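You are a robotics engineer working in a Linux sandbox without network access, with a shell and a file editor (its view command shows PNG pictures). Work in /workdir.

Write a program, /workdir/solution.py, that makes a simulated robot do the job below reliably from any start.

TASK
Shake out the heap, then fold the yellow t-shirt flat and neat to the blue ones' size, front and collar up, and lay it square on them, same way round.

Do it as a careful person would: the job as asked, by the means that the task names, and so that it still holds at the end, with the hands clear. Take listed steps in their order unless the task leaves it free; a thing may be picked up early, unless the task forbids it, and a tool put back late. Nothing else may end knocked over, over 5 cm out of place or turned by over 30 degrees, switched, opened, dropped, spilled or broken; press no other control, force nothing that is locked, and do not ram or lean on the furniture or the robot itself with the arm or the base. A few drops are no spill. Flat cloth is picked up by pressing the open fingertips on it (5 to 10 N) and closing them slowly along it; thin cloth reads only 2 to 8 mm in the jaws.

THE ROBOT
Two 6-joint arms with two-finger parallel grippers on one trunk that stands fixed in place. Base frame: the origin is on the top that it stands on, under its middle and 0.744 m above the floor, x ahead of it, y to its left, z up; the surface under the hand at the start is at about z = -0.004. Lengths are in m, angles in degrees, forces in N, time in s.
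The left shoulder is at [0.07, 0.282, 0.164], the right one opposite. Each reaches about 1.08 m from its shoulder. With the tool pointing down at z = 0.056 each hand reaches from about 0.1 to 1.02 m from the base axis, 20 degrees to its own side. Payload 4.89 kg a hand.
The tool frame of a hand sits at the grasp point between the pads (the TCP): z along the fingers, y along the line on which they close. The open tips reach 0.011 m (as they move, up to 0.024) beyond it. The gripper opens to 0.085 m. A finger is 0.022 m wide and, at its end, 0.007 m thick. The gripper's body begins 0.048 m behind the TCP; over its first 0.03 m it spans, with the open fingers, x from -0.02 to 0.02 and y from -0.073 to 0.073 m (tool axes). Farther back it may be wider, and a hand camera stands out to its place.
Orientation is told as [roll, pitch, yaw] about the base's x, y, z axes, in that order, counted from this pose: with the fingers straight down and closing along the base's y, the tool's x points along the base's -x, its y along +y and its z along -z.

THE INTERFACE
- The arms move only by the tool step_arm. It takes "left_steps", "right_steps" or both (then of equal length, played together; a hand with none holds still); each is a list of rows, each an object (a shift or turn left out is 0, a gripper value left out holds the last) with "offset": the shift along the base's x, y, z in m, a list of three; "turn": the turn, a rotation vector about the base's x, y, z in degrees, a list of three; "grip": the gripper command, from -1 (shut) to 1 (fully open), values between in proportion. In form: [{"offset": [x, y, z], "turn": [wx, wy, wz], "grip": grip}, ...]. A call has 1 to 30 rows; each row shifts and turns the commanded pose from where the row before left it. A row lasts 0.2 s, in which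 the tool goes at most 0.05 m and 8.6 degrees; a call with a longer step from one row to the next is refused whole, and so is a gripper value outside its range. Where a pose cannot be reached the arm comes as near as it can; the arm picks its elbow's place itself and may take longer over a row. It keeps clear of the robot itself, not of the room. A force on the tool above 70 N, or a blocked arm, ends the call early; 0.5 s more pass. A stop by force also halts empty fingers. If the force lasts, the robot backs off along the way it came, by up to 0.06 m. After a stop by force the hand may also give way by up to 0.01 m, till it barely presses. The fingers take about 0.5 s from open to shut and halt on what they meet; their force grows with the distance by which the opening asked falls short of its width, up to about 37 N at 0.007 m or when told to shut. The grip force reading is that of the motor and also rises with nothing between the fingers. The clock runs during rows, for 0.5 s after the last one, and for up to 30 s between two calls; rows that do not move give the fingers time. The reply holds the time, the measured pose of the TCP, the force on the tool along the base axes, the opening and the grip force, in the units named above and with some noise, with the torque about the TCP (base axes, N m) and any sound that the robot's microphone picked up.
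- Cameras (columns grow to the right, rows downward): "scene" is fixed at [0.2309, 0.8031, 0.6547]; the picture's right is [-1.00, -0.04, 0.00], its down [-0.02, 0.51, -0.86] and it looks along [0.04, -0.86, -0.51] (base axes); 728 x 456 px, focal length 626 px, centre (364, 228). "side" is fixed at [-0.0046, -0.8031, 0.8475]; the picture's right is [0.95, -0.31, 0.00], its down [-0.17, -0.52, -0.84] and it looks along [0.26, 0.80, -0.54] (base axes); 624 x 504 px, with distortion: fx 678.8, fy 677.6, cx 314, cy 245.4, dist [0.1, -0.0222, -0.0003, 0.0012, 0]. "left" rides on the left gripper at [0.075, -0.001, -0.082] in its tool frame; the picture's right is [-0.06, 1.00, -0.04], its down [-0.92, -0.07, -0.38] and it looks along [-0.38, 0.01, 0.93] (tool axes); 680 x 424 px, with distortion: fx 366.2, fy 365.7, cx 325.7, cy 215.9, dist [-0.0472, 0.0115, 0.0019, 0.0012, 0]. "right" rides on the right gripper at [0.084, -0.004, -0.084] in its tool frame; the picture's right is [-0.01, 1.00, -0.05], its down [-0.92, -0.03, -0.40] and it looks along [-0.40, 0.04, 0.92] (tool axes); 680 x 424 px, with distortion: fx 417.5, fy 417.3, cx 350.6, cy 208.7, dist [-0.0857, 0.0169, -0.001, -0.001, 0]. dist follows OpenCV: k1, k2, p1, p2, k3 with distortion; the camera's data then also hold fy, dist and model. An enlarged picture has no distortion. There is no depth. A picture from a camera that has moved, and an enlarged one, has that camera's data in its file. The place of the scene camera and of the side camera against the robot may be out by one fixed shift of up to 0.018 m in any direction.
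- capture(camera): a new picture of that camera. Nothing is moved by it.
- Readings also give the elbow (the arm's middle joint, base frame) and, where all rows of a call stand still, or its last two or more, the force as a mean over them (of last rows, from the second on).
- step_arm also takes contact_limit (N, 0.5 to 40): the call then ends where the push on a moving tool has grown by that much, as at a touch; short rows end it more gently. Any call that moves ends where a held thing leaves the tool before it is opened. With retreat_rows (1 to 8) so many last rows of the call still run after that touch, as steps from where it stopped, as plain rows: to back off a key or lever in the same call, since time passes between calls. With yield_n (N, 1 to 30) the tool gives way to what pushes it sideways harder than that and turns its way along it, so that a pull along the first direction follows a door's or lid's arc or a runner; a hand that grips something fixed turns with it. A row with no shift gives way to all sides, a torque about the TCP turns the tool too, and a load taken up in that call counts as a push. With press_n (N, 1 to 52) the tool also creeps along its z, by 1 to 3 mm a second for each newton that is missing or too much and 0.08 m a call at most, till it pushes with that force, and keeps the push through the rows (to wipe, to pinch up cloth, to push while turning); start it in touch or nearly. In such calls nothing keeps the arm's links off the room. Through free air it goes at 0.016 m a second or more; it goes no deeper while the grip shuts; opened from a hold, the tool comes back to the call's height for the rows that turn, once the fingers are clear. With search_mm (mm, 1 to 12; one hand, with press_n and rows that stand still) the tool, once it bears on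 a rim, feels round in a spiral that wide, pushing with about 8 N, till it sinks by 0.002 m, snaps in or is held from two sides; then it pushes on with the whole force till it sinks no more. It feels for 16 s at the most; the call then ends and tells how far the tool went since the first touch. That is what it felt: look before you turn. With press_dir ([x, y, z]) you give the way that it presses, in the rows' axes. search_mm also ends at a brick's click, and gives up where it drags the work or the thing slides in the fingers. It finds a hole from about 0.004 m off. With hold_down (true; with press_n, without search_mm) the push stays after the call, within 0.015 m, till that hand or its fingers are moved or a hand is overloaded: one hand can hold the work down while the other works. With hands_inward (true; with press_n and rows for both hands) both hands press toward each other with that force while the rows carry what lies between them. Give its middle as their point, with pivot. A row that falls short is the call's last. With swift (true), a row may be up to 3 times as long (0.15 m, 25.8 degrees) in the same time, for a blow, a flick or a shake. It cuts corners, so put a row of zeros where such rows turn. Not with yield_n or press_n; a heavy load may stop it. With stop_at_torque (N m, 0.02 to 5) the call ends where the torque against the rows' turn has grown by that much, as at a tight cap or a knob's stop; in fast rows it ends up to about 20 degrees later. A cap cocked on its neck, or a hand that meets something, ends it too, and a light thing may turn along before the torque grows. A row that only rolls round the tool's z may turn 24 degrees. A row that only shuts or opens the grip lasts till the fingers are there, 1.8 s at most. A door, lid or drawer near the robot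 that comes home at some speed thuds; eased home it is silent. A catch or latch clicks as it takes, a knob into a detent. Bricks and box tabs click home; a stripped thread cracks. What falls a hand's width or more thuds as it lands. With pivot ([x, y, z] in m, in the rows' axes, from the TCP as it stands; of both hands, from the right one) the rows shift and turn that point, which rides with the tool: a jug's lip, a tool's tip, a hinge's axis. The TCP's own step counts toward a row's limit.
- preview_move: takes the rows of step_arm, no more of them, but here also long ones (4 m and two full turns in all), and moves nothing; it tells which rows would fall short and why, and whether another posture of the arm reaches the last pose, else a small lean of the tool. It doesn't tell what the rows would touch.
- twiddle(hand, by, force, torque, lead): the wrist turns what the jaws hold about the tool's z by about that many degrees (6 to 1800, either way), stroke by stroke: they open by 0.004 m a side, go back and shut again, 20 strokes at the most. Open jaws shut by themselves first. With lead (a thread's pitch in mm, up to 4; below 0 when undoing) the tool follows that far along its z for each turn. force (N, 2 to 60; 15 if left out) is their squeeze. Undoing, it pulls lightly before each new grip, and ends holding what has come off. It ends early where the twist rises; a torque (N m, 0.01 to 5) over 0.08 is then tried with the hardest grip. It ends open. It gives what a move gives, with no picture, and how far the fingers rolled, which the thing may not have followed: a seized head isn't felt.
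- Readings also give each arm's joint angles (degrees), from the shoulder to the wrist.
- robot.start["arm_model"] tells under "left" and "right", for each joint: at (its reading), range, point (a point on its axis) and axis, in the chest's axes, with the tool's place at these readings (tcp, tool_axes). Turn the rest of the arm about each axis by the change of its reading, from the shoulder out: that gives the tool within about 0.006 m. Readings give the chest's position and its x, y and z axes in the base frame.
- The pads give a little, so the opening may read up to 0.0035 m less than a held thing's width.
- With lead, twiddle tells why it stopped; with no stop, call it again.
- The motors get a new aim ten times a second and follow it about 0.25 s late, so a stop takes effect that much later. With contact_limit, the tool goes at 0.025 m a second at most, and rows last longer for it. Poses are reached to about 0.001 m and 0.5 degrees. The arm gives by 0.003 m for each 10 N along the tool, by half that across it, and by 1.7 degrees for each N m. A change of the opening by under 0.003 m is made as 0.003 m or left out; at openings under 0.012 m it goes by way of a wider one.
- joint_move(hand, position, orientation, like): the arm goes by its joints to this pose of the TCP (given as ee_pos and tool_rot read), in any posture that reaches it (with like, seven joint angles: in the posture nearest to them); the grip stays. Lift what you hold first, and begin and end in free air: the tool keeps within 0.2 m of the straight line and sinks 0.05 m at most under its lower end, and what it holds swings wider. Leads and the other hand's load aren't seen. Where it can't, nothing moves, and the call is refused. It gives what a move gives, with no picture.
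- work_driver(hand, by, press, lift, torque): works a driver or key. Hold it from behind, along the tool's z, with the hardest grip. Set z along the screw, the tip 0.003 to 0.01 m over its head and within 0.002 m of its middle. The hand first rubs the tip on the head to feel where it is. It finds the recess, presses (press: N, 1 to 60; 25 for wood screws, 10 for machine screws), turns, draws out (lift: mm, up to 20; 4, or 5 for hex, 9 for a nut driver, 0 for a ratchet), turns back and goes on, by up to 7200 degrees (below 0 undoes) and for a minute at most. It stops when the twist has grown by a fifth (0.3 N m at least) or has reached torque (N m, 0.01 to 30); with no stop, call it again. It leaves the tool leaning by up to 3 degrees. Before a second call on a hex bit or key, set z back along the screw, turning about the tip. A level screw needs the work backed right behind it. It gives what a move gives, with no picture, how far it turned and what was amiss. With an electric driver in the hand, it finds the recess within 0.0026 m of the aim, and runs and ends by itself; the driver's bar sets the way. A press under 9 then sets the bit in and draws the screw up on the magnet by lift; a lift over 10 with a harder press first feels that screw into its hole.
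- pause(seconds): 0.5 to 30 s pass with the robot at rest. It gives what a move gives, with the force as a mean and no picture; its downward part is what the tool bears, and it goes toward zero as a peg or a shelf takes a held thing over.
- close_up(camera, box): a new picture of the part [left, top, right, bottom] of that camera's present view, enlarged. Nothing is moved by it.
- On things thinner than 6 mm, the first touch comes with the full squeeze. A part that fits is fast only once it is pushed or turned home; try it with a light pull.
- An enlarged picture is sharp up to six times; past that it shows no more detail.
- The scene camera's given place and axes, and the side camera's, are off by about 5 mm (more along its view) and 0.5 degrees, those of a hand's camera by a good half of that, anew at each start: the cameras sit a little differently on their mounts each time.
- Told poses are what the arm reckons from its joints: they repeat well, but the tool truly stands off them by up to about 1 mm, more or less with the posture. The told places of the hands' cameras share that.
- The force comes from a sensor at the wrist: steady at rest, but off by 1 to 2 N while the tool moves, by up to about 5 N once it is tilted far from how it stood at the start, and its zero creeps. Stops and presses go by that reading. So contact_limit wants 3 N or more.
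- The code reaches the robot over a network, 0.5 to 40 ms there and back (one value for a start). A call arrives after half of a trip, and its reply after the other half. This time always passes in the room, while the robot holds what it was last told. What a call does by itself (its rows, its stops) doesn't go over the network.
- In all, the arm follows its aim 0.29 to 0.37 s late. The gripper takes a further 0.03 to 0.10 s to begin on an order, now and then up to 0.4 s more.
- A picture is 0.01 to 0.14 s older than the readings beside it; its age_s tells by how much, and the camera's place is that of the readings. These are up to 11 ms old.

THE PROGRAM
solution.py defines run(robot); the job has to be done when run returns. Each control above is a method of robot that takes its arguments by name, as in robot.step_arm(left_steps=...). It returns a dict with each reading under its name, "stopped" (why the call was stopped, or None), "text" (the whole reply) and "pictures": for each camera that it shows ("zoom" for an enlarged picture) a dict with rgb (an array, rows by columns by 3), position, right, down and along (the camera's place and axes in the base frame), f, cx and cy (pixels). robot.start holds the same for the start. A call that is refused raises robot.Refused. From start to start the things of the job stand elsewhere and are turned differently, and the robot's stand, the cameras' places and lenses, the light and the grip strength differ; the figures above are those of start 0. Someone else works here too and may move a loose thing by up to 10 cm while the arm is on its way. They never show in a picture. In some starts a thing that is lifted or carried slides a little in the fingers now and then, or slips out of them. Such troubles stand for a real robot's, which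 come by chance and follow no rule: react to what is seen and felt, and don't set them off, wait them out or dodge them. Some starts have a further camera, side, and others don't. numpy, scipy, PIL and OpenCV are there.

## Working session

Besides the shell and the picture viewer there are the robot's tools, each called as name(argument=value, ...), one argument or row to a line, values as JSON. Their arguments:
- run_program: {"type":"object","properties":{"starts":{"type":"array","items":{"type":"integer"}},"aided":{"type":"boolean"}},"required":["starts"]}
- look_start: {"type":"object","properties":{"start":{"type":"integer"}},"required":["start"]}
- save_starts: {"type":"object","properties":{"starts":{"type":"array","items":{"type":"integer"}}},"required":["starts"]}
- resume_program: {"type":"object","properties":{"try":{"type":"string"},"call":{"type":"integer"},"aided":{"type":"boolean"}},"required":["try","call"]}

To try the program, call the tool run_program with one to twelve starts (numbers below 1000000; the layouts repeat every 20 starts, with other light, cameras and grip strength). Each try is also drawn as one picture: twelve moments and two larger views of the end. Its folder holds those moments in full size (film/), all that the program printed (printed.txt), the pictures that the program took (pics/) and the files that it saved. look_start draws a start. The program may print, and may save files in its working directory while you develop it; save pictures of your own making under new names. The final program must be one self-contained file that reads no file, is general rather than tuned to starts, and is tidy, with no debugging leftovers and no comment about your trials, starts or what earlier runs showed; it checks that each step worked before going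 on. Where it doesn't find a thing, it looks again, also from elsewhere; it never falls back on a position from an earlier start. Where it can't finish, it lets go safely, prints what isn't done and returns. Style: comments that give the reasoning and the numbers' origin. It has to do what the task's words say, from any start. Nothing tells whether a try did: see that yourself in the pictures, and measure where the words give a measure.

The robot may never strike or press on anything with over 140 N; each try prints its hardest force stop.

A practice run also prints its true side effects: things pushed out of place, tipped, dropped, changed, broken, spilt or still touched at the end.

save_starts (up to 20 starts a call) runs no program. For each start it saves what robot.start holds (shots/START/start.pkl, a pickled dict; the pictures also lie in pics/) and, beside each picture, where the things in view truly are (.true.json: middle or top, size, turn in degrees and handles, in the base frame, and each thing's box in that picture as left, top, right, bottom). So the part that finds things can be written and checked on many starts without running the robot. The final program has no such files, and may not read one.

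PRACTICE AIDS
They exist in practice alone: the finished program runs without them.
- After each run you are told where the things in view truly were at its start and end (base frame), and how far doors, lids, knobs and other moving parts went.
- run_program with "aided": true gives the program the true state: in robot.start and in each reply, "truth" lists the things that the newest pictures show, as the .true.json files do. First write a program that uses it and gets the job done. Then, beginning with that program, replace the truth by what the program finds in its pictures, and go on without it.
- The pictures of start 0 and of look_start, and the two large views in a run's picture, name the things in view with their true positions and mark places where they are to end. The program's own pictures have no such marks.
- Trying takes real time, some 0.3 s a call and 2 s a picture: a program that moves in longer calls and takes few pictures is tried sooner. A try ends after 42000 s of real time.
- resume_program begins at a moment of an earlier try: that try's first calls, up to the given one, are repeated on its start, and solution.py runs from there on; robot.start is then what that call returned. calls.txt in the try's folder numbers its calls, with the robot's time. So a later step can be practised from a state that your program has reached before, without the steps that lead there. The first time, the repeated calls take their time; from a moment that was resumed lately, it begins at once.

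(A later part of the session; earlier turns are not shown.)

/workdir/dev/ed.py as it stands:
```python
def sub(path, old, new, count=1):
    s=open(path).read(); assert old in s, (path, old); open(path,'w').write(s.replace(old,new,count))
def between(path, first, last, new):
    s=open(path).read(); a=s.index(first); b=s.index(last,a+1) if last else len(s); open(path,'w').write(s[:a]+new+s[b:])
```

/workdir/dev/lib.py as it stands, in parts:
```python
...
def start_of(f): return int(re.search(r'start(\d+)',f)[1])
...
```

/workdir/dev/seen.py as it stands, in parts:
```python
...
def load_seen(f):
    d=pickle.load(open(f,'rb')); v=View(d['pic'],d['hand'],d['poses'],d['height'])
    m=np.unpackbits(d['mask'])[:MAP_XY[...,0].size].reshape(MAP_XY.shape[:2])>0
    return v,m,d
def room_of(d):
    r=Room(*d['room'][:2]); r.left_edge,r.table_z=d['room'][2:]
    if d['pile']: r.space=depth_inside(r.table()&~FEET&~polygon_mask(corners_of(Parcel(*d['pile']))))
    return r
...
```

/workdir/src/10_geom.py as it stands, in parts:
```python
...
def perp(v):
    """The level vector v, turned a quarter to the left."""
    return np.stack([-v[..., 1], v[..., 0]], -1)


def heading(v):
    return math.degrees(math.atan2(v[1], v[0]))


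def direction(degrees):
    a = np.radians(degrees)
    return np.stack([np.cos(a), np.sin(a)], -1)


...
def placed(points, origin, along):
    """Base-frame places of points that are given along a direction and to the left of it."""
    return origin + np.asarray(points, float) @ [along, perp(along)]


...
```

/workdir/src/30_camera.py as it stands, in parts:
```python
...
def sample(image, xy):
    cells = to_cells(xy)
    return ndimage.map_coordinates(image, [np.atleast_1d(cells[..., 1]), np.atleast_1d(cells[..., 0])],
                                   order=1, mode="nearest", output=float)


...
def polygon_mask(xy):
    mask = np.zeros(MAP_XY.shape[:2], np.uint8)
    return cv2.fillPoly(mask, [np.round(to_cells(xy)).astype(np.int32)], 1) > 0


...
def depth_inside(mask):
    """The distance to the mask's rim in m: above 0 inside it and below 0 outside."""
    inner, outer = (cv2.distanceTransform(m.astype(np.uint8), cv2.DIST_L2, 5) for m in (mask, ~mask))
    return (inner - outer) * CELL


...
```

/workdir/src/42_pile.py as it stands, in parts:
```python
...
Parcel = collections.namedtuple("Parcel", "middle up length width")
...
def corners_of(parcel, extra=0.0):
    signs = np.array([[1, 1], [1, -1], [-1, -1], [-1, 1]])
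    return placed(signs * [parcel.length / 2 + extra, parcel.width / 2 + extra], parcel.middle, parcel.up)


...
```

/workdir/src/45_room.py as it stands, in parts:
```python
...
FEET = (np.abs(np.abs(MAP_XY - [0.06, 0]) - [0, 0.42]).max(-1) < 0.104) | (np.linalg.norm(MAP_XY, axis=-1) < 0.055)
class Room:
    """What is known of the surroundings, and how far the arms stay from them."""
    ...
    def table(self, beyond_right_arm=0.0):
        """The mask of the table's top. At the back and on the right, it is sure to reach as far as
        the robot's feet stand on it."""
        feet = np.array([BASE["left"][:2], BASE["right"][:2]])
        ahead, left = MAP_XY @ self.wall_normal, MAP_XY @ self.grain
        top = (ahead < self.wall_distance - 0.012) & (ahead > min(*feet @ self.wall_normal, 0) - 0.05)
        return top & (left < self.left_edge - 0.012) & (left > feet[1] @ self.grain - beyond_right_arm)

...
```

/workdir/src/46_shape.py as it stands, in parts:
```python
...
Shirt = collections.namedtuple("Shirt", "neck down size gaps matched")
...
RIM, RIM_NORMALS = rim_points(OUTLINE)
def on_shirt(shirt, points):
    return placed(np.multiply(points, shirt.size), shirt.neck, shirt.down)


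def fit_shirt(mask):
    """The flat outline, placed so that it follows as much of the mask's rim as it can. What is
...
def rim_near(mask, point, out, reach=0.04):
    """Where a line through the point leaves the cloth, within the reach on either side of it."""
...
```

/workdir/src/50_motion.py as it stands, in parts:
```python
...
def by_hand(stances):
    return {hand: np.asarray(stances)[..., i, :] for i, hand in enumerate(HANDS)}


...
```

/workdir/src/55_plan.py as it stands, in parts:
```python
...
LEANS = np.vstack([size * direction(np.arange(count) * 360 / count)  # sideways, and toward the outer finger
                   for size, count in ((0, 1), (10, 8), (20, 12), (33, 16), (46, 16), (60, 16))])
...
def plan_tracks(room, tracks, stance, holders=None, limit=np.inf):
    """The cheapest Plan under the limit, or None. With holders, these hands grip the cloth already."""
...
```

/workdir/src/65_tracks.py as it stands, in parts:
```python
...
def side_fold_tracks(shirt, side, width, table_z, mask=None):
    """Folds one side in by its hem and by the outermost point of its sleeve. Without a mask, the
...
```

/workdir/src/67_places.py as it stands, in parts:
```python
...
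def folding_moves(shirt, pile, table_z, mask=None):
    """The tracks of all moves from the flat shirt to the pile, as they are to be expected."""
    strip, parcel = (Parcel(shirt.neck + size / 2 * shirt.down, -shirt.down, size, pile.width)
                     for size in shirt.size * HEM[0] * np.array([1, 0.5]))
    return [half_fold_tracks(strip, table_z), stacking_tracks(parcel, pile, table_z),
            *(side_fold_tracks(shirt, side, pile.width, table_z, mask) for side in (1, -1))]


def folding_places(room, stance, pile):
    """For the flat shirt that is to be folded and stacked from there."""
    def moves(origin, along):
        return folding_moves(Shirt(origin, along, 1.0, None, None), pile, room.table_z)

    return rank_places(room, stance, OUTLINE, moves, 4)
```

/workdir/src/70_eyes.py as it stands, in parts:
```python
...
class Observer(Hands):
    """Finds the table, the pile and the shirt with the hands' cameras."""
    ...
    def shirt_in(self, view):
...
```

View /workdir/my/m.png

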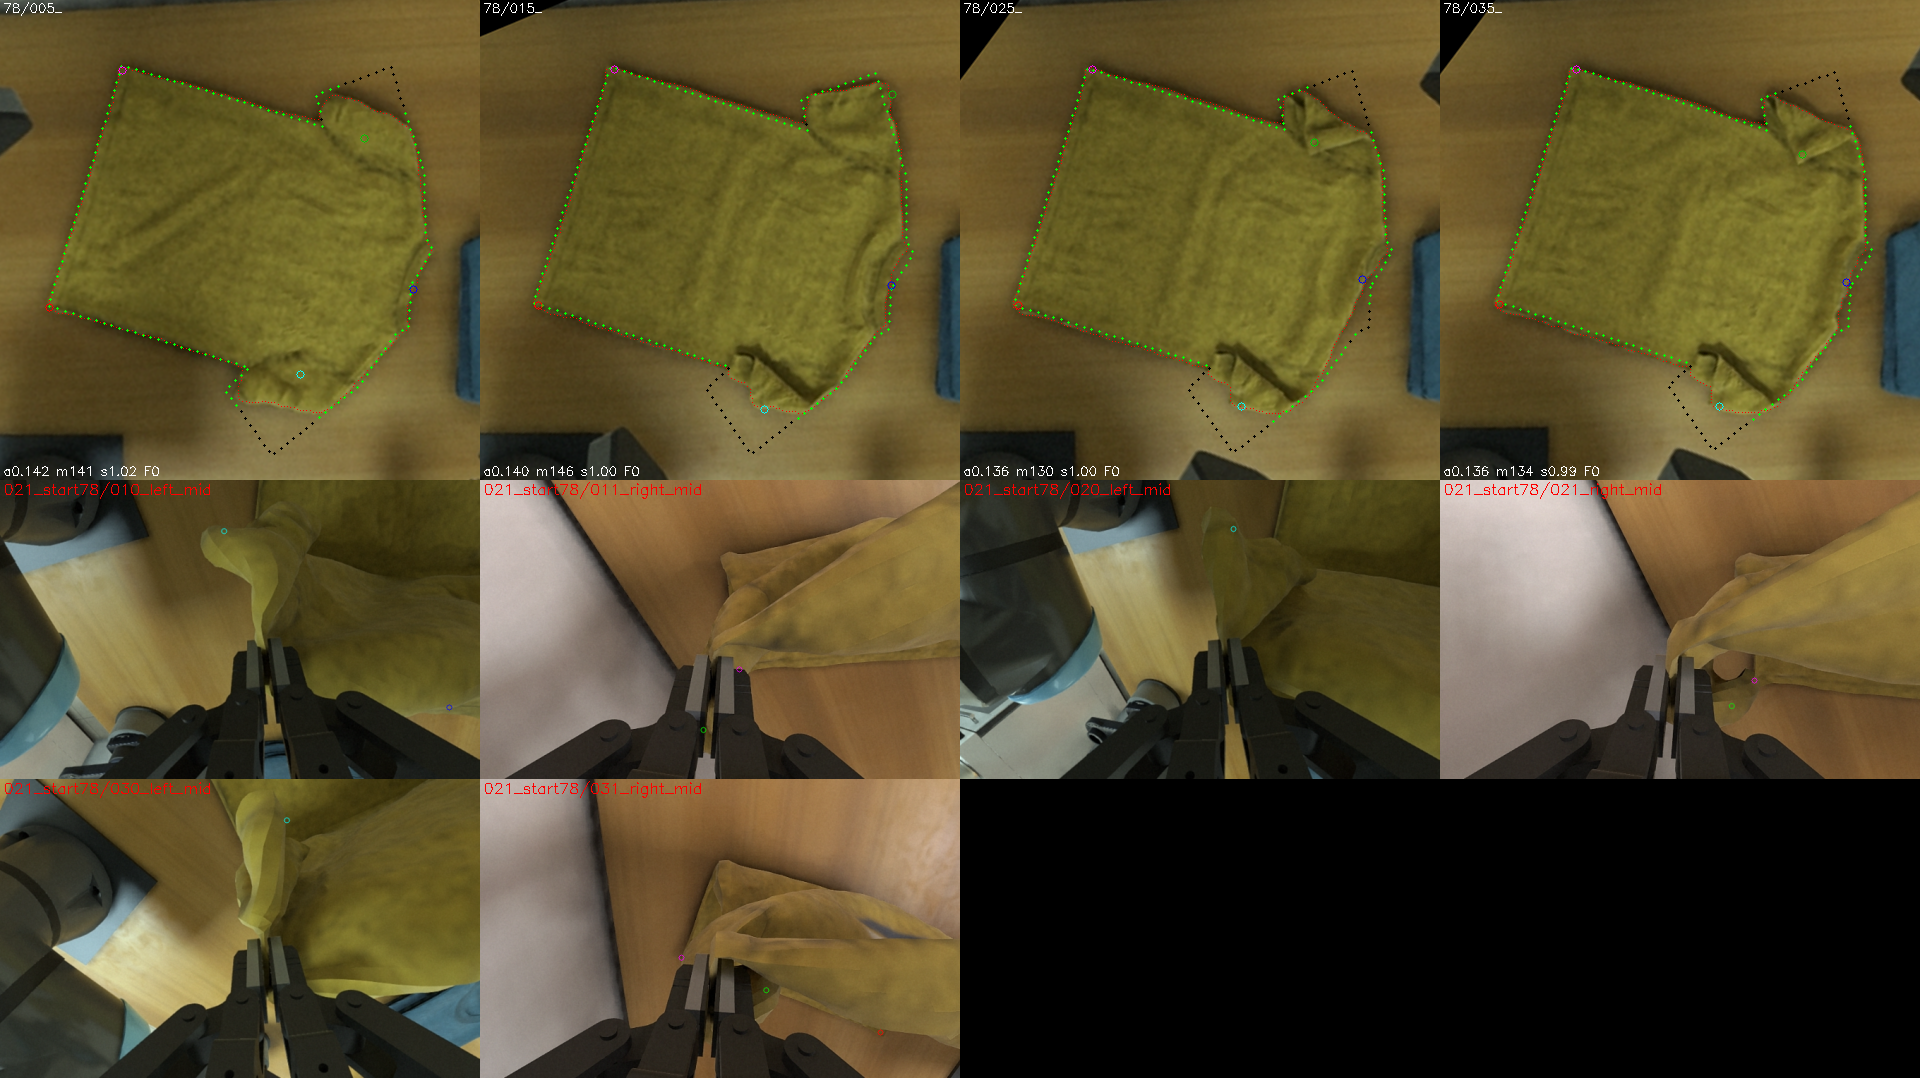

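```bash
cd /workdir && python3 - <<'E'
import pickle,cv2,numpy as np
T=[]
for f,rot in (('022_right_end',0),('024_right_obl',2),('026_right_obl',2)):
    im=pickle.load(open(f'runs/016_start78/cap_{f}.pkl','rb'))['pic']['rgb']
    im=np.rot90(im[0:300,100:560],rot); T.append(cv2.resize(im,None,fx=2,fy=2,interpolation=cv2.INTER_CUBIC))
im=pickle.load(open(f'runs/016_start78/cap_018_left_over.pkl','rb'))['pic']['rgb']; T.append(cv2.resize(np.rot90(im[0:300,220:680],2),None,fx=2,fy=2,interpolation=cv2.INTER_CUBIC))
cv2.imwrite('my/m.png',np.vstack([np.hstack(T[:2]),np.hstack(T[2:])])[...,::-1])
E
```

```text
(no output)
```

View /workdir/my/m.png

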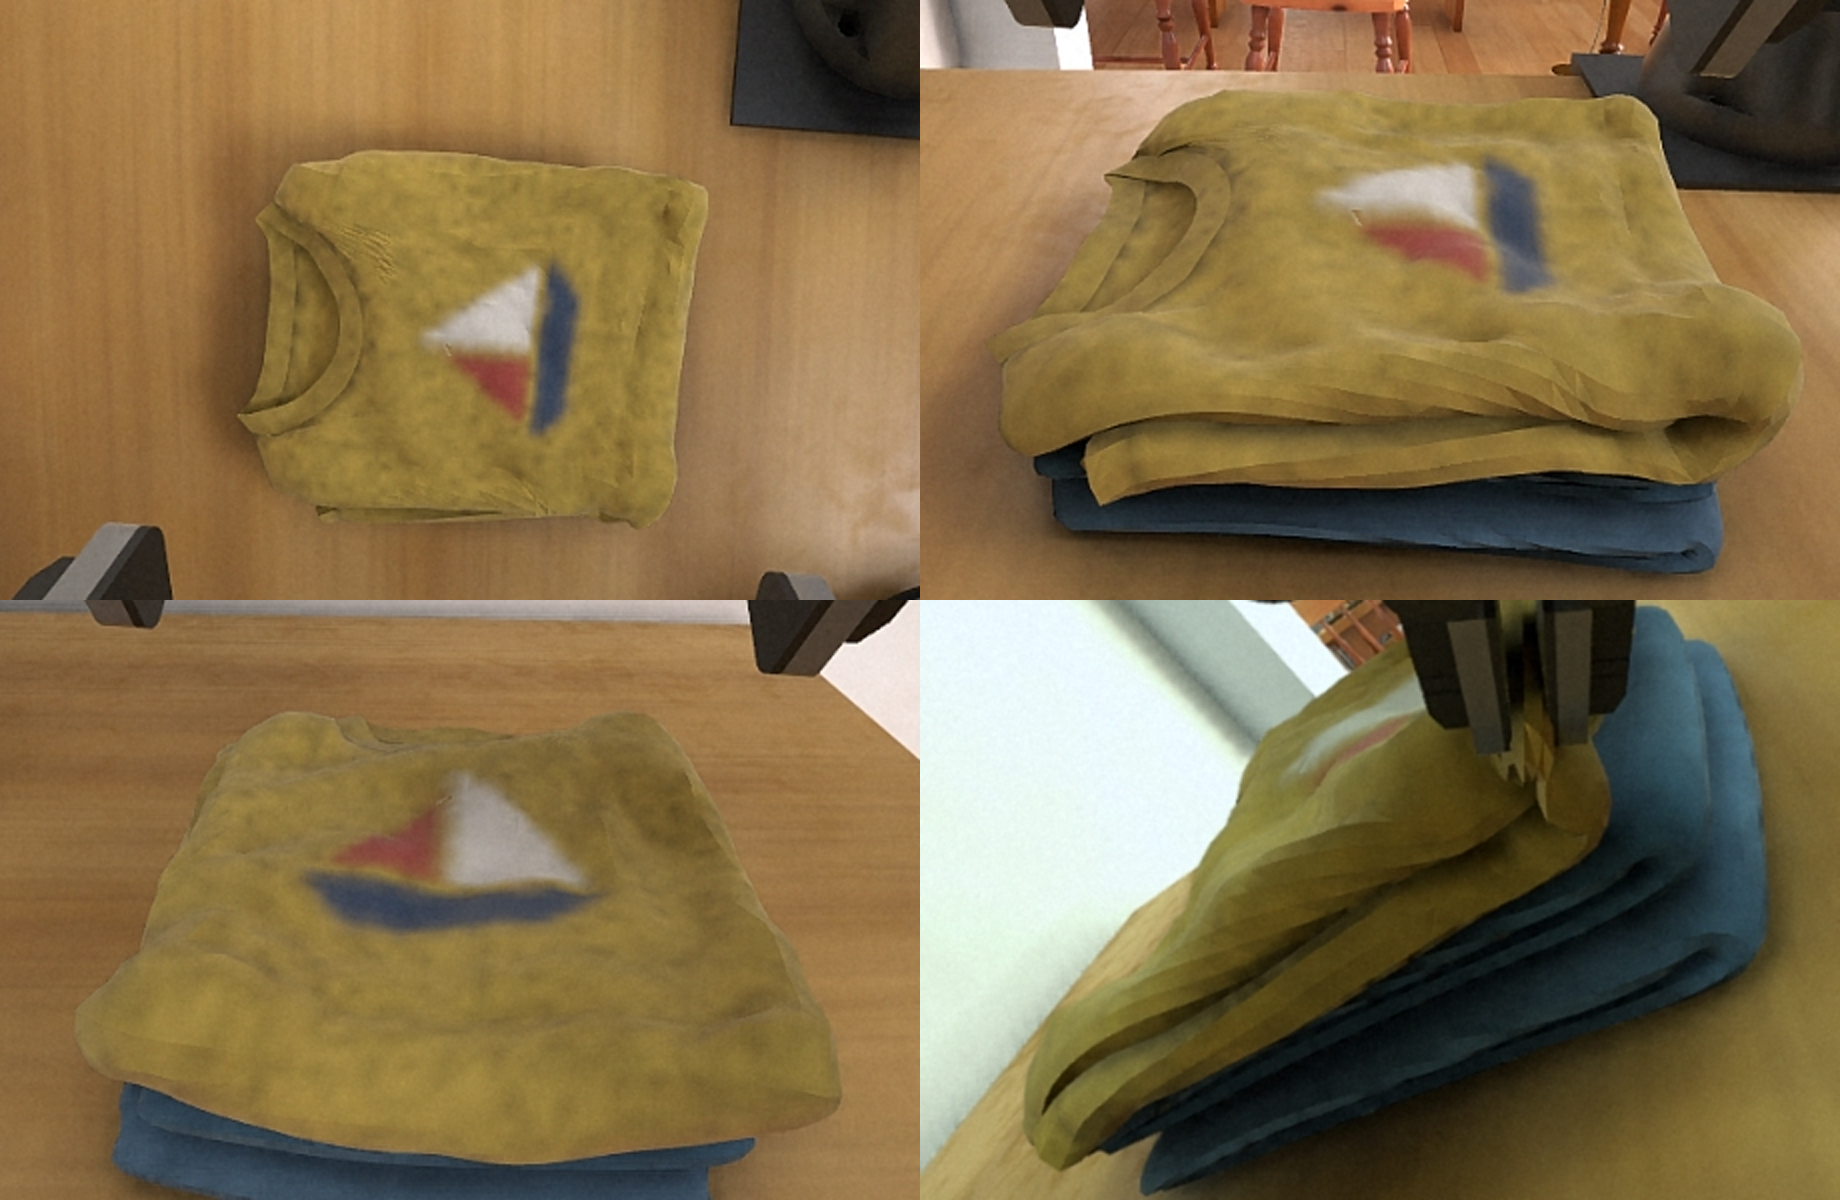

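```bash
cd /workdir && grep -A28 '#57\]' runs/014_start64/log.txt | grep -v 'cap' | cut -c1-220 | tail -n 30;  grep '#7[2-8]\]' runs/014_start64/log.txt | cut -c1-250; python3 dev/seen.py 4 0.23 2.1 runs/014_start64/seen_07[18]*yellow* runs/014_start68/seen_0{84,91}*yellow* runs/014_start78/seen_0{84,91}*yellow* runs/014_start60/seen_1{04,11}*yellow*
```

```text
[  640  117.8 #57] == ready_to_fold True cpu 0.1
[  640  117.8 #57] >> fold_over ['<(7, 6)>', '<(7, 6)>'] 0.007
[  640  117.8 #57] == planned [2.34, ['left', 'right'], '<(9, 2, 6)>'] cpu 0.0
[  643  122.2 #58]   14r swift=True l:[0.1222,0.2167,0.0652] F[0.4,0.1,0.4] o48.4 r:[0.1069,-0.0835,0.0655] F[0.3,-0.7,0.1] o48.4
[  650  123.5 #59]   3r l:[0.1211,0.2267,0.0176] F[0.1,1.1,2.0] o48.4 r:[0.1065,-0.0783,0.0174] F[0.1,-0.7,4.4] o48.8
[  671  124.9 #60]   4r l:[0.1427,0.2288,0.0197] F[-1.6,0.2,8.0] o3.1 r:[0.1276,-0.0751,0.02] F[-2.2,-1.8,11.3] o3.9
[  699  127.4 #61]   9r swift=True l:[0.23,0.2506,0.0277] F[0.1,-1.1,1.0] o3.1 r:[0.3288,-0.0427,0.0273] F[-2.7,-0.7,1.4] o3.5
[  712  129.1 #62]   4r l:[0.2702,0.2561,0.0805] F[0.1,-0.9,0.6] o21.8 r:[0.3696,-0.0371,0.0791] F[-2.3,-0.7,0.6] o21.5
[  714  131.4 #63]   7r swift=True l:[0.3445,0.0345,0.5331] F[0.4,0.3,0.1] o84.6 r:[0.3192,-0.2702,0.2493] F[0.1,0.7,-0.2] o21.5
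[  715  131.4 #64] == fold_over <(650, 950)> cpu 0.8
[  715  131.4 #64] >> fold_over ['<(7, 6)>', '<(7, 6)>'] 0.007
[  715  131.4 #64] == planned [4.147, ['left', 'right'], '<(9, 2, 6)>'] cpu 0.0
[  717  134.5 #65]   9r swift=True l:[0.4225,0.2781,0.065] F[0.0,-0.1,0.3] o48.0 r:[0.5444,-0.0079,0.0633] F[0.0,0.0,0.4] o48.8
[  723  135.8 #66]   3r l:[0.4222,0.278,0.0157] F[-0.2,0.4,4.2] o48.4 r:[0.5446,-0.0084,0.0156] F[-0.3,-0.6,4.4] o49.1
[  742  137.3 #67]   4r l:[0.4027,0.2746,0.0185] F[2.6,-0.2,8.2] o3.1 r:[0.5239,-0.0108,0.0185] F[2.4,-0.4,9.5] o2.3
[  779  140.3 #68]   12r swift=True l:[0.3024,0.2513,0.0334] F[0.5,1.3,0.0] o3.1 r:[0.2537,-0.05,0.0269] F[2.4,-2.0,-1.2] o2.3
[  792  142.0 #69]   4r l:[0.2726,0.2359,0.0859] F[0.5,1.1,-0.1] o22.2 r:[0.213,-0.0548,0.0783] F[2.9,-2.2,-1.6] o22.2
[  794  144.1 #70]   7r swift=True l:[0.3195,0.2702,0.2506] F[-0.2,-0.1,-0.3] o22.2 r:[0.3664,0.0162,0.5374] F[1.3,-1.2,-0.5] o85.0
[  795  144.1 #71] == fold_over <(650, 950)> cpu 0.7
[  795  144.1 #71] >> fold_over ['<(7, 6)>', '<(7, 6)>'] 0.012
[  795  144.1 #71] == planned [9.124, ['left', 'right'], '<(9, 2, 6)>'] cpu 0.1
[  798  148.4 #72]   10r swift=True l:[0.1881,0.2424,0.0717] F[0.4,1.0,0.1] o45.2 r:[0.3464,0.2873,0.0648] F[-0.6,-0.1,0.6] o53.0
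[  806  149.6 #73]   3r l:[0.1917,0.2518,0.0245] F[0.8,-0.1,5.1] o45.6 r:[0.3418,0.2867,0.0169] F[-0.7,0.5,3.9] o53.4
[  825  151.1 #74]   4r l:[0.1947,0.2316,0.02] F[0.0,2.7,8.6] o2.0 r:[0.3459,0.2633,0.0204] F[-1.7,2.9,8.5] o3.5
[  883  155.7 #75]   15r swift=True l:[0.2525,-0.1326,0.0416] F[0.3,1.4,0.1] o1.2 r:[0.4071,-0.117,0.0378] F[0.9,-2.0,-0.9] o3.1
[  903  157.5 #76]   5r l:[0.2513,-0.1593,0.0952] F[0.3,0.6,-0.1] o22.2 r:[0.4213,-0.1584,0.0886] F[0.5,-2.6,-1.0] o21.8
[  905  160.1 #77]   8r swift=True l:[0.3554,0.3676,0.2501] F[0.0,-0.1,0.4] o22.2 r:[0.3445,0.074,0.4567] F[-0.7,-0.1,0.6] o85.0
[  906  160.1 #78] == fold_over <(650, 950)> cpu 0.8
[  798  148.4 #72]   10r swift=True l:[0.1881,0.2424,0.0717] F[0.4,1.0,0.1] o45.2 r:[0.3464,0.2873,0.0648] F[-0.6,-0.1,0.6] o53.0
[  806  149.6 #73]   3r l:[0.1917,0.2518,0.0245] F[0.8,-0.1,5.1] o45.6 r:[0.3418,0.2867,0.0169] F[-0.7,0.5,3.9] o53.4
[  825  151.1 #74]   4r l:[0.1947,0.2316,0.02] F[0.0,2.7,8.6] o2.0 r:[0.3459,0.2633,0.0204] F[-1.7,2.9,8.5] o3.5
[  883  155.7 #75]   15r swift=True l:[0.2525,-0.1326,0.0416] F[0.3,1.4,0.1] o1.2 r:[0.4071,-0.117,0.0378] F[0.9,-2.0,-0.9] o3.1
[  903  157.5 #76]   5r l:[0.2513,-0.1593,0.0952] F[0.3,0.6,-0.1] o22.2 r:[0.4213,-0.1584,0.0886] F[0.5,-2.6,-1.0] o21.8
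[  905  160.1 #77]   8r swift=True l:[0.3554,0.3676,0.2501] F[0.0,-0.1,0.4] o22.2 r:[0.3445,0.074,0.4567] F[-0.7,-0.1,0.6] o85.0
[  906  160.1 #78]   cap right fold_over [[0.276, -0.111, 0.022], [0.35, -0.131, -0.001], [0.284, -0.051, 0.005], [0.305, -0.024, 0.011]] [0.329, -0.137, -0.006] 0.27 0.047
[  906  160.1 #78] == fold_over <(650, 950)> cpu 0.8
[  906  160.1 #78] >> stack [[0.313, -0.034], [0.139, -0.99], 0.211, 0.182]
```

View /workdir/my/m.png

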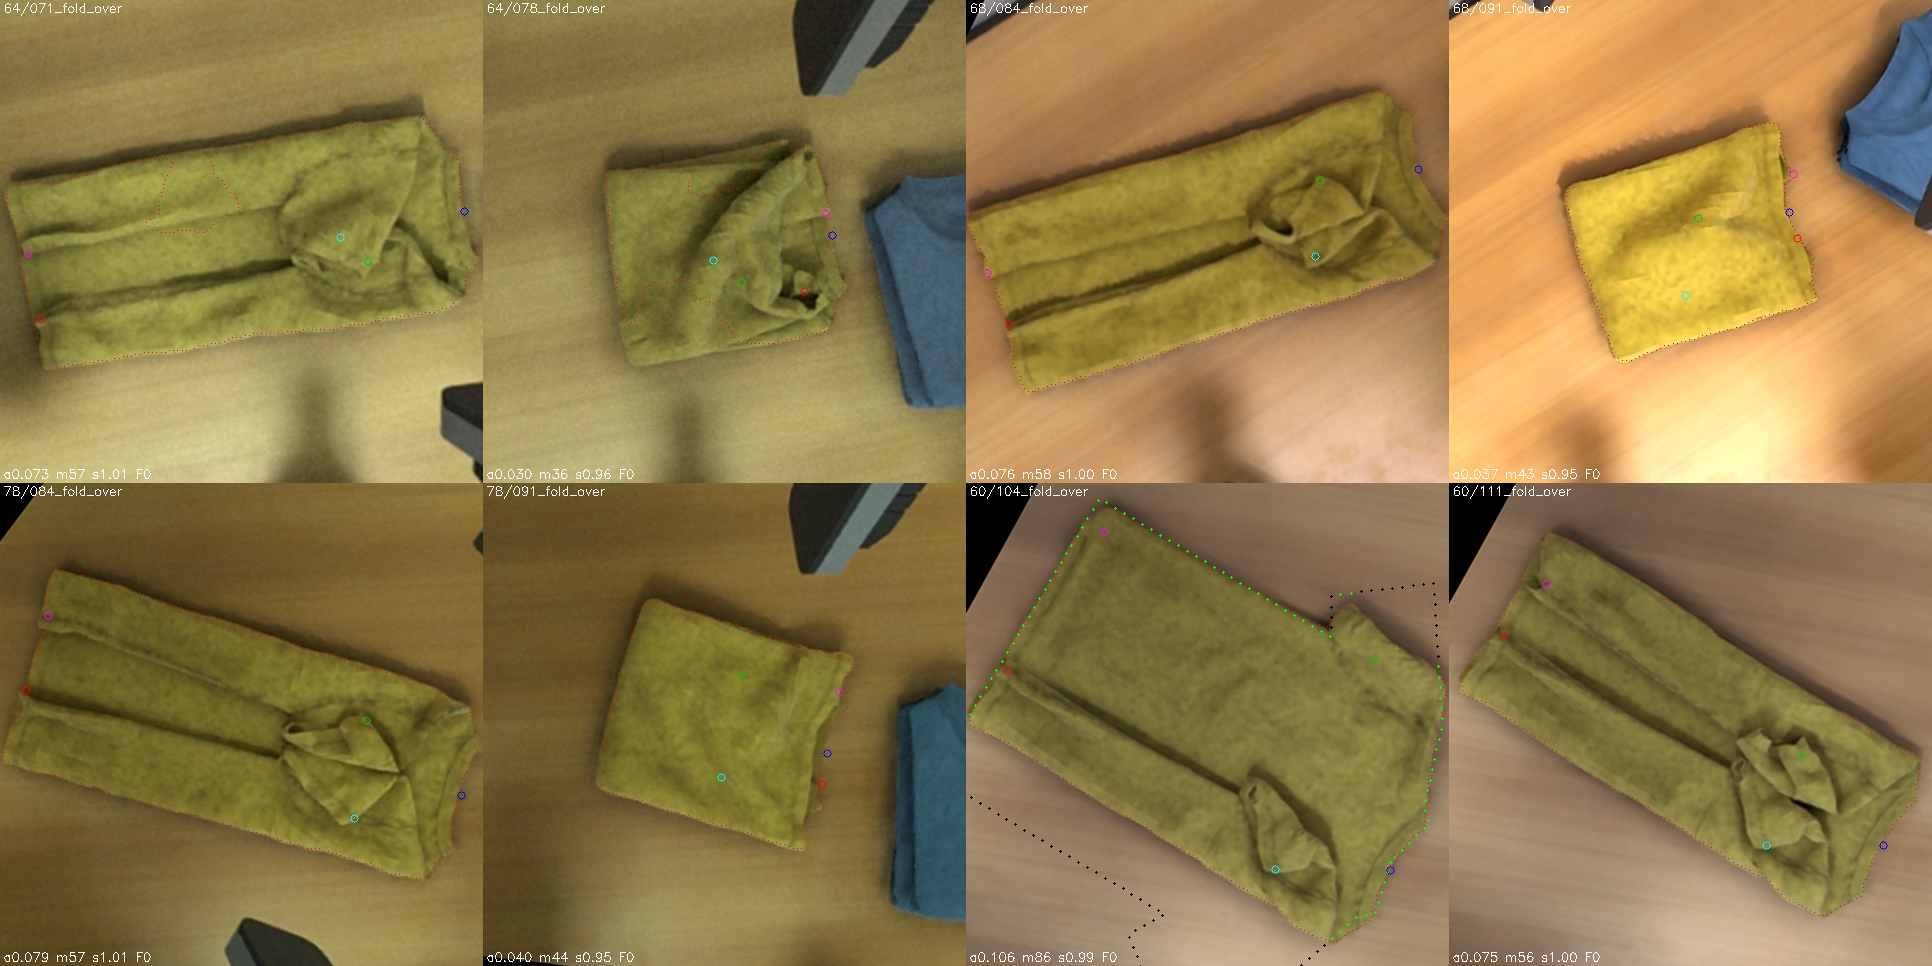

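```bash
cd /workdir && cat dev/seg.py | head -30; cat > dev/foldlines.py <<'E'
exec(open('/workdir/dev/seen.py').read().split("if __name__")[0])
def remask(f):
    v,m,d=load_seen(f); o=Observer.__new__(Observer); o.room=room_of(d); o.pile=Parcel(*d['pile']); return v,o.shirt_in(v),d
for run in sys.argv[1:]:
    S=sorted(glob.glob(run+'/seen_*yellow*')); i=[k for k,f in enumerate(S) if 'fold_over' in f][0]
    v,m,d=remask(S[i-1]); sh=fit_shirt(m); P=Parcel(*d['pile'])
    uv=lambda p: np.round(1000*(np.asarray(p)[...,:2]-sh.neck)@np.array([sh.down,perp(sh.down)]).T).astype(int)
    print(run,'half',round(P.width*500),'len',round(P.length*1000),'neck',uv(d['truth']['shirt']['neck']),'corners',uv(d['truth']['shirt']['own_corners']).tolist())
    for k,side in enumerate((1,-1)):
        tr=side_fold_tracks(sh,side,P.width,0,m); print('  holds',[uv(t[1]).tolist() for t in tr],'land',[uv(t[-2]).tolist() for t in tr])
        v,m,d=remask(S[i+k])
        for sd in (1,-1)[:k+1]: print('    side',sd,[abs(int(uv(rim_near(m,on_shirt(sh,[u,sd*0.08]),sd*perp(sh.down)))[1])) for u in (0.03,0.06,0.1,0.14,0.18,0.22,0.28,0.34,0.4)])
        print('    neck',uv(d['truth']['shirt']['neck']),'corners',uv(d['truth']['shirt']['own_corners']).tolist())
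E
python3 dev/foldlines.py runs/014_start{64,68,78,60}
```

```text
# re-run the shirt finder on saved views; cache masks in /tmp/seg_TAG.pkl ; show those that differ most from the reference
exec(open('/workdir/dev/seen.py').read().split("if __name__")[0])
from multiprocessing import Pool
cv2.setNumThreads(1)
def refind(f):
    v,m,d=load_seen(f); o=Observer.__new__(Observer); o.room=room_of(d); o.pile=Parcel(*d['pile']); return v,o.shirt_in(v),d
def job(f):
    m=refind(f)[1]; return np.packbits(m if m is not None else np.zeros(MAP_XY.shape[:2],bool))
un=lambda p: np.unpackbits(p)[:MAP_XY[...,0].size].reshape(MAP_XY.shape[:2])>0
def dist(a,b):
    if not a.any() or not b.any(): return 1.0
    return max(np.abs(sample(depth_inside(a),outline(b))).max(),np.abs(sample(depth_inside(b),outline(a))).max())
if __name__=='__main__':
    tag,ref=sys.argv[1:3]; fs=sys.argv[3:]
    with Pool(2) as p: R=dict(zip(fs,p.map(job,fs)))
    pickle.dump(R,open(f'/workdir/my/seg_{tag}.pkl','wb'))
    REF=pickle.load(open(f'/workdir/my/seg_{ref}.pkl','rb')) if ref!='-' else {}
    old=lambda f: un(REF[f] if f in REF else pickle.load(open(f,'rb'))['mask'])
    D=sorted(((dist(un(R[f]),old(f)),f) for f in fs),reverse=True); print(len(D),np.round([d for d,f in D[:40]],3))
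    T=[]
    for dd,f in D[:24]:
        if dd<0.007: break
        m=un(R[f]); T.append(draw(f,0.3,1.05,False,m if m.any() else old(f)))
    if T: grid(T,6)
runs/014_start64 half 86 len 205 neck [-3  2] corners [[407, 150], [415, -151], [92, -235], [113, 197]]
  holds [[400, 126], [96, 179]] land [[400, 54], [96, 1]]
    side 1 [89, 91, 93, 92, 92, 91, 94, 93, 94]
    neck [-4  1] corners [[404, 53], [415, -151], [92, -235], [112, 5]]
  holds [[400, -135], [98, -217]] land [[400, -45], [98, 37]]
    side 1 [85, 87, 87, 88, 86, 84, 88, 88, 88]
    side -1 [103, 101, 104, 102, 99, 99, 99, 93, 92]
    neck [-4 -6] corners [[409, 40], [412, -24], [94, 29], [116, 2]]
runs/014_start68 half 85 len 203 neck [2 0] corners [[418, 156], [421, -147], [96, -165], [118, 160]]
  holds [[406, 136], [128, 177]] land [[406, 43], [128, 1]]
    side 1 [85, 86, 88, 87, 86, 88, 86, 89, 89]
    neck [5 3] corners [[424, 30], [424, -136], [100, -164], [124, 41]]
  holds [[406, -126], [122, -181]] land [[406, -53], [122, 3]]
    side 1 [89, 90, 92, 90, 89, 90, 89, 91, 87]
    side -1 [86, 88, 87, 86, 86, 86, 90, 90, 92]
    neck [ 8 -4] corners [[423, 21], [428, -32], [99, -22], [126, 46]]
runs/014_start78 half 87 len 209 neck [0 2] corners [[428, 158], [428, -152], [113, -159], [103, 146]]
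  holds [[408, 133], [131, 165]] land [[408, 50], [131, 18]]
    side 1 [92, 92, 92, 92, 90, 92, 94, 96, 98]
    neck [3 5] corners [[429, 29], [432, -143], [116, -158], [98, 43]]
  holds [[408, -120], [129, -169]] land [[408, -63], [129, -14]]
    side 1 [87, 88, 87, 90, 90, 92, 94, 95, 96]
    side -1 [84, 92, 94, 92, 92, 93, 93, 95, 95]
    neck [ 5 -1] corners [[430, 25], [431, -49], [112, -43], [96, 50]]
runs/014_start60 half 85 len 203 neck [ 6 -2] corners [[418, 164], [409, -140], [125, -162], [98, 137]]
  holds [[402, 131], [125, 163]] land [[402, 48], [125, 16]]
    side 1 [92, 94, 90, 91, 90, 89, 91, 89, 91]
    neck [9 2] corners [[420, 30], [411, -131], [127, -162], [104, 59]]
  holds [[402, -128], [132, -161]] land [[402, -51], [132, -18]]
    side 1 [88, 91, 86, 86, 86, 86, 86, 85, 82]
    side -1 [90, 90, 90, 89, 88, 89, 94, 96, 94]
    neck [10 -1] corners [[423, 18], [414, -46], [122, -34], [105, 57]]
```

```bash
cd /workdir && python3 - <<'E'
exec(open('dev/ed.py').read())
between('src/55_plan.py',"# Both fingertips have to be near","MARGIN =",'''# Both fingertips have to be near the table to pinch, so the hand may hardly lean along its jaws:
# least of all inward, which lifts the outer finger over the lowest layers of cloth.
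PINCH_COSTS = np.where((LEANS[:, 1] > -11) & (LEANS[:, 1] < 18) & (np.abs(LEANS[:, 0]) < 47),
                       np.maximum(LEANS[:, 1] / 12, -LEANS[:, 1] / 4) ** 2, np.inf)
''')
E
cat > dev/t20.py <<'E'
exec(open('/workdir/dev/lib.py').read())
from multiprocessing import Pool
cv2.setNumThreads(1)
L=pickle.load(open('dev/layouts.pkl','rb'))
st=np.array([[0.4,0.3,0.3,0,0,0],[0.4,-0.2,0.3,0,0,0.]])
def room_of(k):
    a,dist,le,P=L[k]; P=Parcel(*P); room=Room(direction(a),dist); room.left_edge=le; room.space=depth_inside(room.table()&~FEET&~polygon_mask(corners_of(P))); return room,P
def job(k):
    room,P=room_of(k); t=time.process_time(); R=folding_places(room,st,P); out=f'{k} pile {np.round(P.middle,2)} {heading(P.up):.0f} cpu {time.process_time()-t:.0f} n {len(R)}'
    rng=np.random.default_rng(1)
    for p in R[:2]:
        c=lambda o,al:[(lambda q: round(q.cost) if q else 99)(plan_tracks(room,tr,st)) for tr in folding_moves(Shirt(o,al,1.0,None,None),P,0)]
        ok=np.mean([np.array(c(p.origin+0.012*rng.normal(size=2),direction(heading(p.along)+3*rng.normal())))<99 for _ in range(8)],0)
        out+=f' | {p.cost:.0f} {np.round(p.origin,2)} {heading(p.along):.0f} gap {sample(room.space,placed(RIM,p.origin,p.along)).min():.3f} {c(p.origin,p.along)} {np.round(ok,1)}'
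    return out
if __name__=='__main__':
    with Pool(2) as p:
        for o in p.imap(job,[int(a) for a in sys.argv[1:]] or range(20)): print(o,flush=True)
E
OMP_NUM_THREADS=1 OPENBLAS_NUM_THREADS=1 python3 dev/t20.py
```

```text
multiprocessing.pool.RemoteTraceback: 
"""
Traceback (most recent call last):
  File "/workdir/dev/t20.py", line 9, in job
    room,P=room_of(k); t=time.process_time(); R=folding_places(room,st,P); out=f'{k} pile {np.round(P.middle,2)} {heading(P.up):.0f} cpu {time.process_time()-t:.0f} n {len(R)}'
           ~~~~~~~^^^
  File "/workdir/dev/t20.py", line 7, in room_of
    a,dist,le,P=L[k]; P=Parcel(*P); room=Room(direction(a),dist); room.left_edge=le; room.space=depth_inside(room.table()&~FEET&~polygon_mask(corners_of(P))); return room,P
                ~^^^
KeyError: 0
"""

The above exception was the direct cause of the following exception:

Traceback (most recent call last):
  File "/workdir/dev/t20.py", line 18, in <module>
    for o in p.imap(job,[int(a) for a in sys.argv[1:]] or range(20)): print(o,flush=True)
             ~~~~~~^^^^^^^^^^^^^^^^^^^^^^^^^^^^^^^^^^^^^^^^^^^^^^^^^
KeyError: 0
```

```bash
cd /workdir && python3 - <<'E'
exec(open('/workdir/dev/lib.py').read())
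L=pickle.load(open('dev/layouts.pkl','rb')); print(sorted(L))
for d in sorted(glob.glob('runs/014_start*')):
    k=start_of(d)%20; x=pickle.load(open(sorted(glob.glob(d+'/seen_*yellow*'))[0],'rb'))
    if k not in L: L[k]=(heading(x['room'][0]),x['room'][1],x['room'][2],x['pile'])
print(sorted(L)); pickle.dump(L,open('dev/layouts.pkl','wb'))
E
sed -i 's/or range(20))/or sorted(L))/' dev/t20.py; OMP_NUM_THREADS=1 OPENBLAS_NUM_THREADS=1 python3 dev/t20.py
```

```text
[1, 2, 3, 4, 7, 8, 9, 10, 11, 12, 14, 16]
[0, 1, 2, 3, 4, 5, 6, 7, 8, 9, 10, 11, 12, 13, 14, 15, 16, 17, 18, 19]
0 pile [ 0.31 -0.33] -16 cpu 19 n 105 | 38 [ 0.32 -0.13] 60 gap 0.078 [5, 46, 1, 1] [1. 1. 1. 1.] | 38 [ 0.3  -0.12] 58 gap 0.082 [5, 46, 1, 1] [1. 1. 1. 1.]
1 pile [ 0.37 -0.07] -36 cpu 10 n 4 | 80 [0.45 0.26] -152 gap -0.025 [99, 17, 9, 8] [0.2 1.  0.8 1. ] | 85 [0.48 0.31] -150 gap -0.011 [15, 19, 8, 13] [0.9 1.  0.9 1. ]
2 pile [ 0.47 -0.37] -33 cpu 18 n 104 | 15 [ 0.2  -0.01] 5 gap 0.055 [3, 11, 1, 1] [1. 1. 1. 1.] | 16 [0.22 0.03] -0 gap 0.069 [3, 11, 1, 1] [1. 1. 1. 1.]
3 pile [ 0.4  -0.35] 4 cpu 19 n 69 | 42 [ 0.4 -0.2] 108 gap 0.041 [4, 37, 2, 3] [1. 1. 1. 1.] | 42 [ 0.41 -0.19] 109 gap 0.052 [3, 37, 2, 3] [1.  1.  1.  0.8]
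4 pile [ 0.29 -0.27] 12 cpu 18 n 49 | 59 [0.55 0.09] -172 gap 0.050 [18, 45, 2, 4] [0.9 1.  1.  1. ] | 59 [0.54 0.11] -170 gap 0.053 [18, 45, 2, 5] [1. 1. 1. 1.]
5 pile [ 0.47 -0.17] 6 cpu 17 n 47 | 23 [ 0.4  -0.03] 79 gap 0.027 [6, 10, 1, 1] [1. 1. 1. 1.] | 23 [ 0.39 -0.02] 75 gap 0.036 [7, 10, 1, 2] [1. 1. 1. 1.]
6 pile [ 0.39 -0.26] 38 cpu 18 n 77 | 43 [0.57 0.17] -158 gap 0.064 [8, 41, 1, 2] [1. 1. 1. 1.] | 43 [0.55 0.18] -157 gap 0.065 [7, 41, 1, 2] [0.8 1.  1.  1. ]
7 pile [ 0.37 -0.41] -10 cpu 21 n 116 | 35 [ 0.2  -0.01] 5 gap 0.066 [3, 42, 1, 1] [1. 1. 1. 1.] | 35 [0.21 0.  ] 6 gap 0.079 [3, 42, 1, 1] [1. 1. 1. 1.]
8 pile [ 0.44 -0.32] 56 cpu 15 n 16 | 67 [ 0.3  -0.21] 100 gap 0.021 [23, 35, 3, 3] [0.5 1.  1.  1. ] | 68 [ 0.3  -0.22] 101 gap 0.016 [18, 34, 9, 3] [1.  1.  0.8 1. ]
9 pile [ 0.4  -0.25] 14 cpu 19 n 58 | 34 [ 0.38 -0.1 ] 76 gap 0.038 [3, 21, 2, 6] [1.  1.  1.  0.9] | 34 [ 0.35 -0.09] 71 gap 0.028 [3, 21, 1, 4] [1.  1.  1.  0.8]
10 pile [ 0.36 -0.43] -23 cpu 19 n 113 | 35 [ 0.37 -0.06] 70 gap 0.066 [3, 37, 1, 1] [1. 1. 1. 1.] | 35 [ 0.2  -0.01] 5 gap 0.063 [3, 37, 1, 1] [1. 1. 1. 1.]
11 pile [ 0.54 -0.22] -16 cpu 16 n 65 | 16 [0.22 0.06] 4 gap 0.026 [3, 7, 1, 2] [1. 1. 1. 1.] | 16 [0.22 0.05] 4 gap 0.016 [3, 7, 1, 2] [1. 1. 1. 1.]
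12 pile [ 0.44 -0.25] -23 cpu 17 n 58 | 23 [0.16 0.05] 1 gap 0.020 [7, 8, 1, 2] [1. 1. 1. 1.] | 25 [0.17 0.07] -2 gap 0.030 [13, 8, 1, 2] [1. 1. 1. 1.]
13 pile [ 0.32 -0.26] -20 cpu 19 n 85 | 23 [ 0.35 -0.12] 64 gap 0.044 [3, 16, 1, 1] [1. 1. 1. 1.] | 23 [ 0.34 -0.11] 64 gap 0.047 [5, 16, 1, 1] [1. 1. 1. 1.]
14 pile [ 0.32 -0.22] -87 cpu 15 n 62 | 31 [ 0.21 -0.01] 60 gap 0.053 [8, 5, 8, 5] [1. 1. 1. 1.] | 32 [ 0.22 -0.03] 57 gap 0.028 [10, 6, 10, 4] [1. 1. 1. 1.]
15 pile [ 0.43 -0.26] 59 cpu 19 n 85 | 38 [0.18 0.05] 7 gap 0.020 [3, 28, 1, 2] [1. 1. 1. 1.] | 38 [0.18 0.06] 6 gap 0.030 [3, 28, 1, 2] [1. 1. 1. 1.]
16 pile [ 0.2 -0.2] -98 cpu 17 n 52 | 28 [ 0.3  -0.04] 58 gap 0.040 [3, 9, 10, 2] [1. 1. 1. 1.] | 28 [ 0.3  -0.05] 61 gap 0.034 [3, 9, 12, 2] [1. 1. 1. 1.]
17 pile [ 0.32 -0.34] -21 cpu 18 n 107 | 37 [ 0.32 -0.11] 60 gap 0.089 [3, 32, 1, 1] [1. 1. 1. 1.] | 37 [ 0.32 -0.13] 60 gap 0.086 [5, 32, 1, 1] [1. 1. 1. 1.]
18 pile [ 0.31 -0.19] -1 cpu 16 n 49 | 35 [ 0.37 -0.09] 77 gap -0.005 [3, 16, 4, 2] [1. 1. 1. 1.] | 35 [ 0.37 -0.05] 77 gap 0.037 [6, 16, 3, 2] [1.  1.  1.  0.8]
19 pile [ 0.23 -0.18] -17 cpu 18 n 54 | 46 [ 0.27 -0.01] 59 gap 0.054 [6, 20, 11, 3] [1. 1. 1. 1.] | 46 [ 0.27 -0.07] 60 gap 0.015 [6, 22, 13, 2] [1.  1.  1.  0.9]
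```

```bash
cd /workdir && cat > dev/t21.py <<'E'
exec(open('/workdir/dev/t20.py').read().split('def job')[0])
for k,o,a in [(0,(.32,-.13),60),(3,(.4,-.2),108),(4,(.55,.09),-172),(6,(.57,.17),-158),(7,(.2,-.01),5),(8,(.3,-.21),100),(10,(.37,-.06),70),(15,(.18,.05),7),(17,(.32,-.11),60),(9,(.38,-.1),76),(18,(.37,-.05),77),(19,(.27,-.01),59)]:
    room,P=room_of(k); tr=folding_moves(Shirt(np.array(o),direction(a),1.0,None,None),P,0)[1]; p=plan_tracks(room,tr,st)
    print(k,np.round(P.middle,2),round(heading(P.up)),round(p.cost),p.hands)
    for i,h in enumerate(p.hands):
        S=by_hand(p.stances)[h]; ah=-P.up; sd=perp(ah)*(1 if i==0 else -1)
        print('   ',h,[(int(s[4:]@ah),int(s[4:]@sd)) for s in S[6:-2]],'yaw',round(S[-1,3]),' before',[int(np.linalg.norm(s[4:])) for s in S[2:6]])
E
python3 dev/t21.py
```

```text
0 [ 0.31 -0.33] -16 46 ('right', 'left')
    right [(0, 10), (0, 10), (20, 0), (23, -23), (-17, -42)] yaw 74  before [10, 10, 10, 10]
    left [(0, 10), (0, 10), (9, 17), (32, 32), (22, 55)] yaw -106  before [10, 10, 10, 10]
3 [ 0.4  -0.35] 4 37 ('right', 'left')
    right [(0, 10), (0, 10), (17, 10), (9, 0), (-7, -7)] yaw 94  before [9, 9, 10, 10]
    left [(0, 9), (0, 9), (17, 10), (17, 10), (-9, 17)] yaw -86  before [9, 9, 10, 10]
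4 [ 0.29 -0.27] 12 45 ('left', 'right')
    left [(-17, -10), (-20, 0), (0, 9), (0, 9), (-30, 12)] yaw -77  before [10, 10, 20, 20]
    right [(32, 32), (10, 17), (30, 12), (30, 12), (32, 32)] yaw -77  before [20, 20, 20, 20]
6 [ 0.39 -0.26] 38 41 ('left', 'right')
    left [(-19, 0), (-7, 7), (0, 0), (9, 0), (-7, -7)] yaw -52  before [10, 10, 19, 19]
    right [(9, 17), (9, 17), (23, 23), (12, 30), (0, 33)] yaw -52  before [20, 20, 20, 19]
7 [ 0.37 -0.41] -10 42 ('right', 'left')
    right [(0, 0), (0, 0), (20, 0), (12, -30), (-12, -30)] yaw 79  before [0, 0, 0, 0]
    left [(9, 17), (9, 17), (17, 10), (32, 32), (0, 33)] yaw -101  before [10, 10, 10, 10]
8 [ 0.44 -0.32] 56 35 ('right', 'left')
    right [(0, 20), (0, 20), (23, 23), (42, 17), (60, 0)] yaw -34  before [33, 19, 20, 20]
    left [(0, 10), (0, 10), (17, 10), (7, -7), (-23, -23)] yaw -34  before [10, 9, 10, 10]
10 [ 0.36 -0.43] -23 37 ('right', 'left')
    right [(0, 0), (0, 0), (10, 0), (10, -17), (-12, -30)] yaw 67  before [10, 10, 10, 10]
    left [(12, 30), (10, 17), (17, 10), (23, 23), (12, 30)] yaw -113  before [0, 0, 0, 0]
15 [ 0.43 -0.26] 59 28 ('right', 'left')
    right [(0, 10), (0, 10), (17, 9), (30, 12), (30, 12)] yaw -31  before [10, 10, 10, 10]
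    left [(0, 20), (0, 20), (9, 17), (7, 7), (-9, -17)] yaw -31  before [20, 20, 20, 20]
17 [ 0.32 -0.34] -21 32 ('right', 'left')
    right [(0, 10), (0, 10), (20, 0), (10, -17), (0, -33)] yaw 69  before [10, 10, 10, 10]
    left [(0, 10), (0, 10), (10, 17), (42, 17), (17, 42)] yaw -111  before [10, 10, 10, 10]
9 [ 0.4  -0.25] 14 21 ('right', 'left')
    right [(0, 10), (0, 10), (17, 9), (20, 0), (0, -9)] yaw 103  before [10, 10, 10, 10]
    left [(0, 0), (0, 0), (20, 0), (30, 12), (23, 23)] yaw -77  before [0, 0, 0, 0]
18 [ 0.31 -0.19] -1 16 ('right', 'left')
    right [(0, 10), (0, 10), (17, 9), (20, 0), (23, -23)] yaw 88  before [10, 10, 10, 9]
    left [(0, 10), (0, 10), (17, 10), (30, 12), (32, 32)] yaw -92  before [10, 10, 10, 9]
19 [ 0.23 -0.18] -17 22 ('right', 'left')
    right [(0, 10), (0, 10), (17, 9), (33, 0), (30, -12)] yaw 73  before [10, 10, 10, 10]
    left [(0, 10), (0, 10), (17, 10), (42, 17), (0, 33)] yaw -107  before [10, 10, 10, 10]
```

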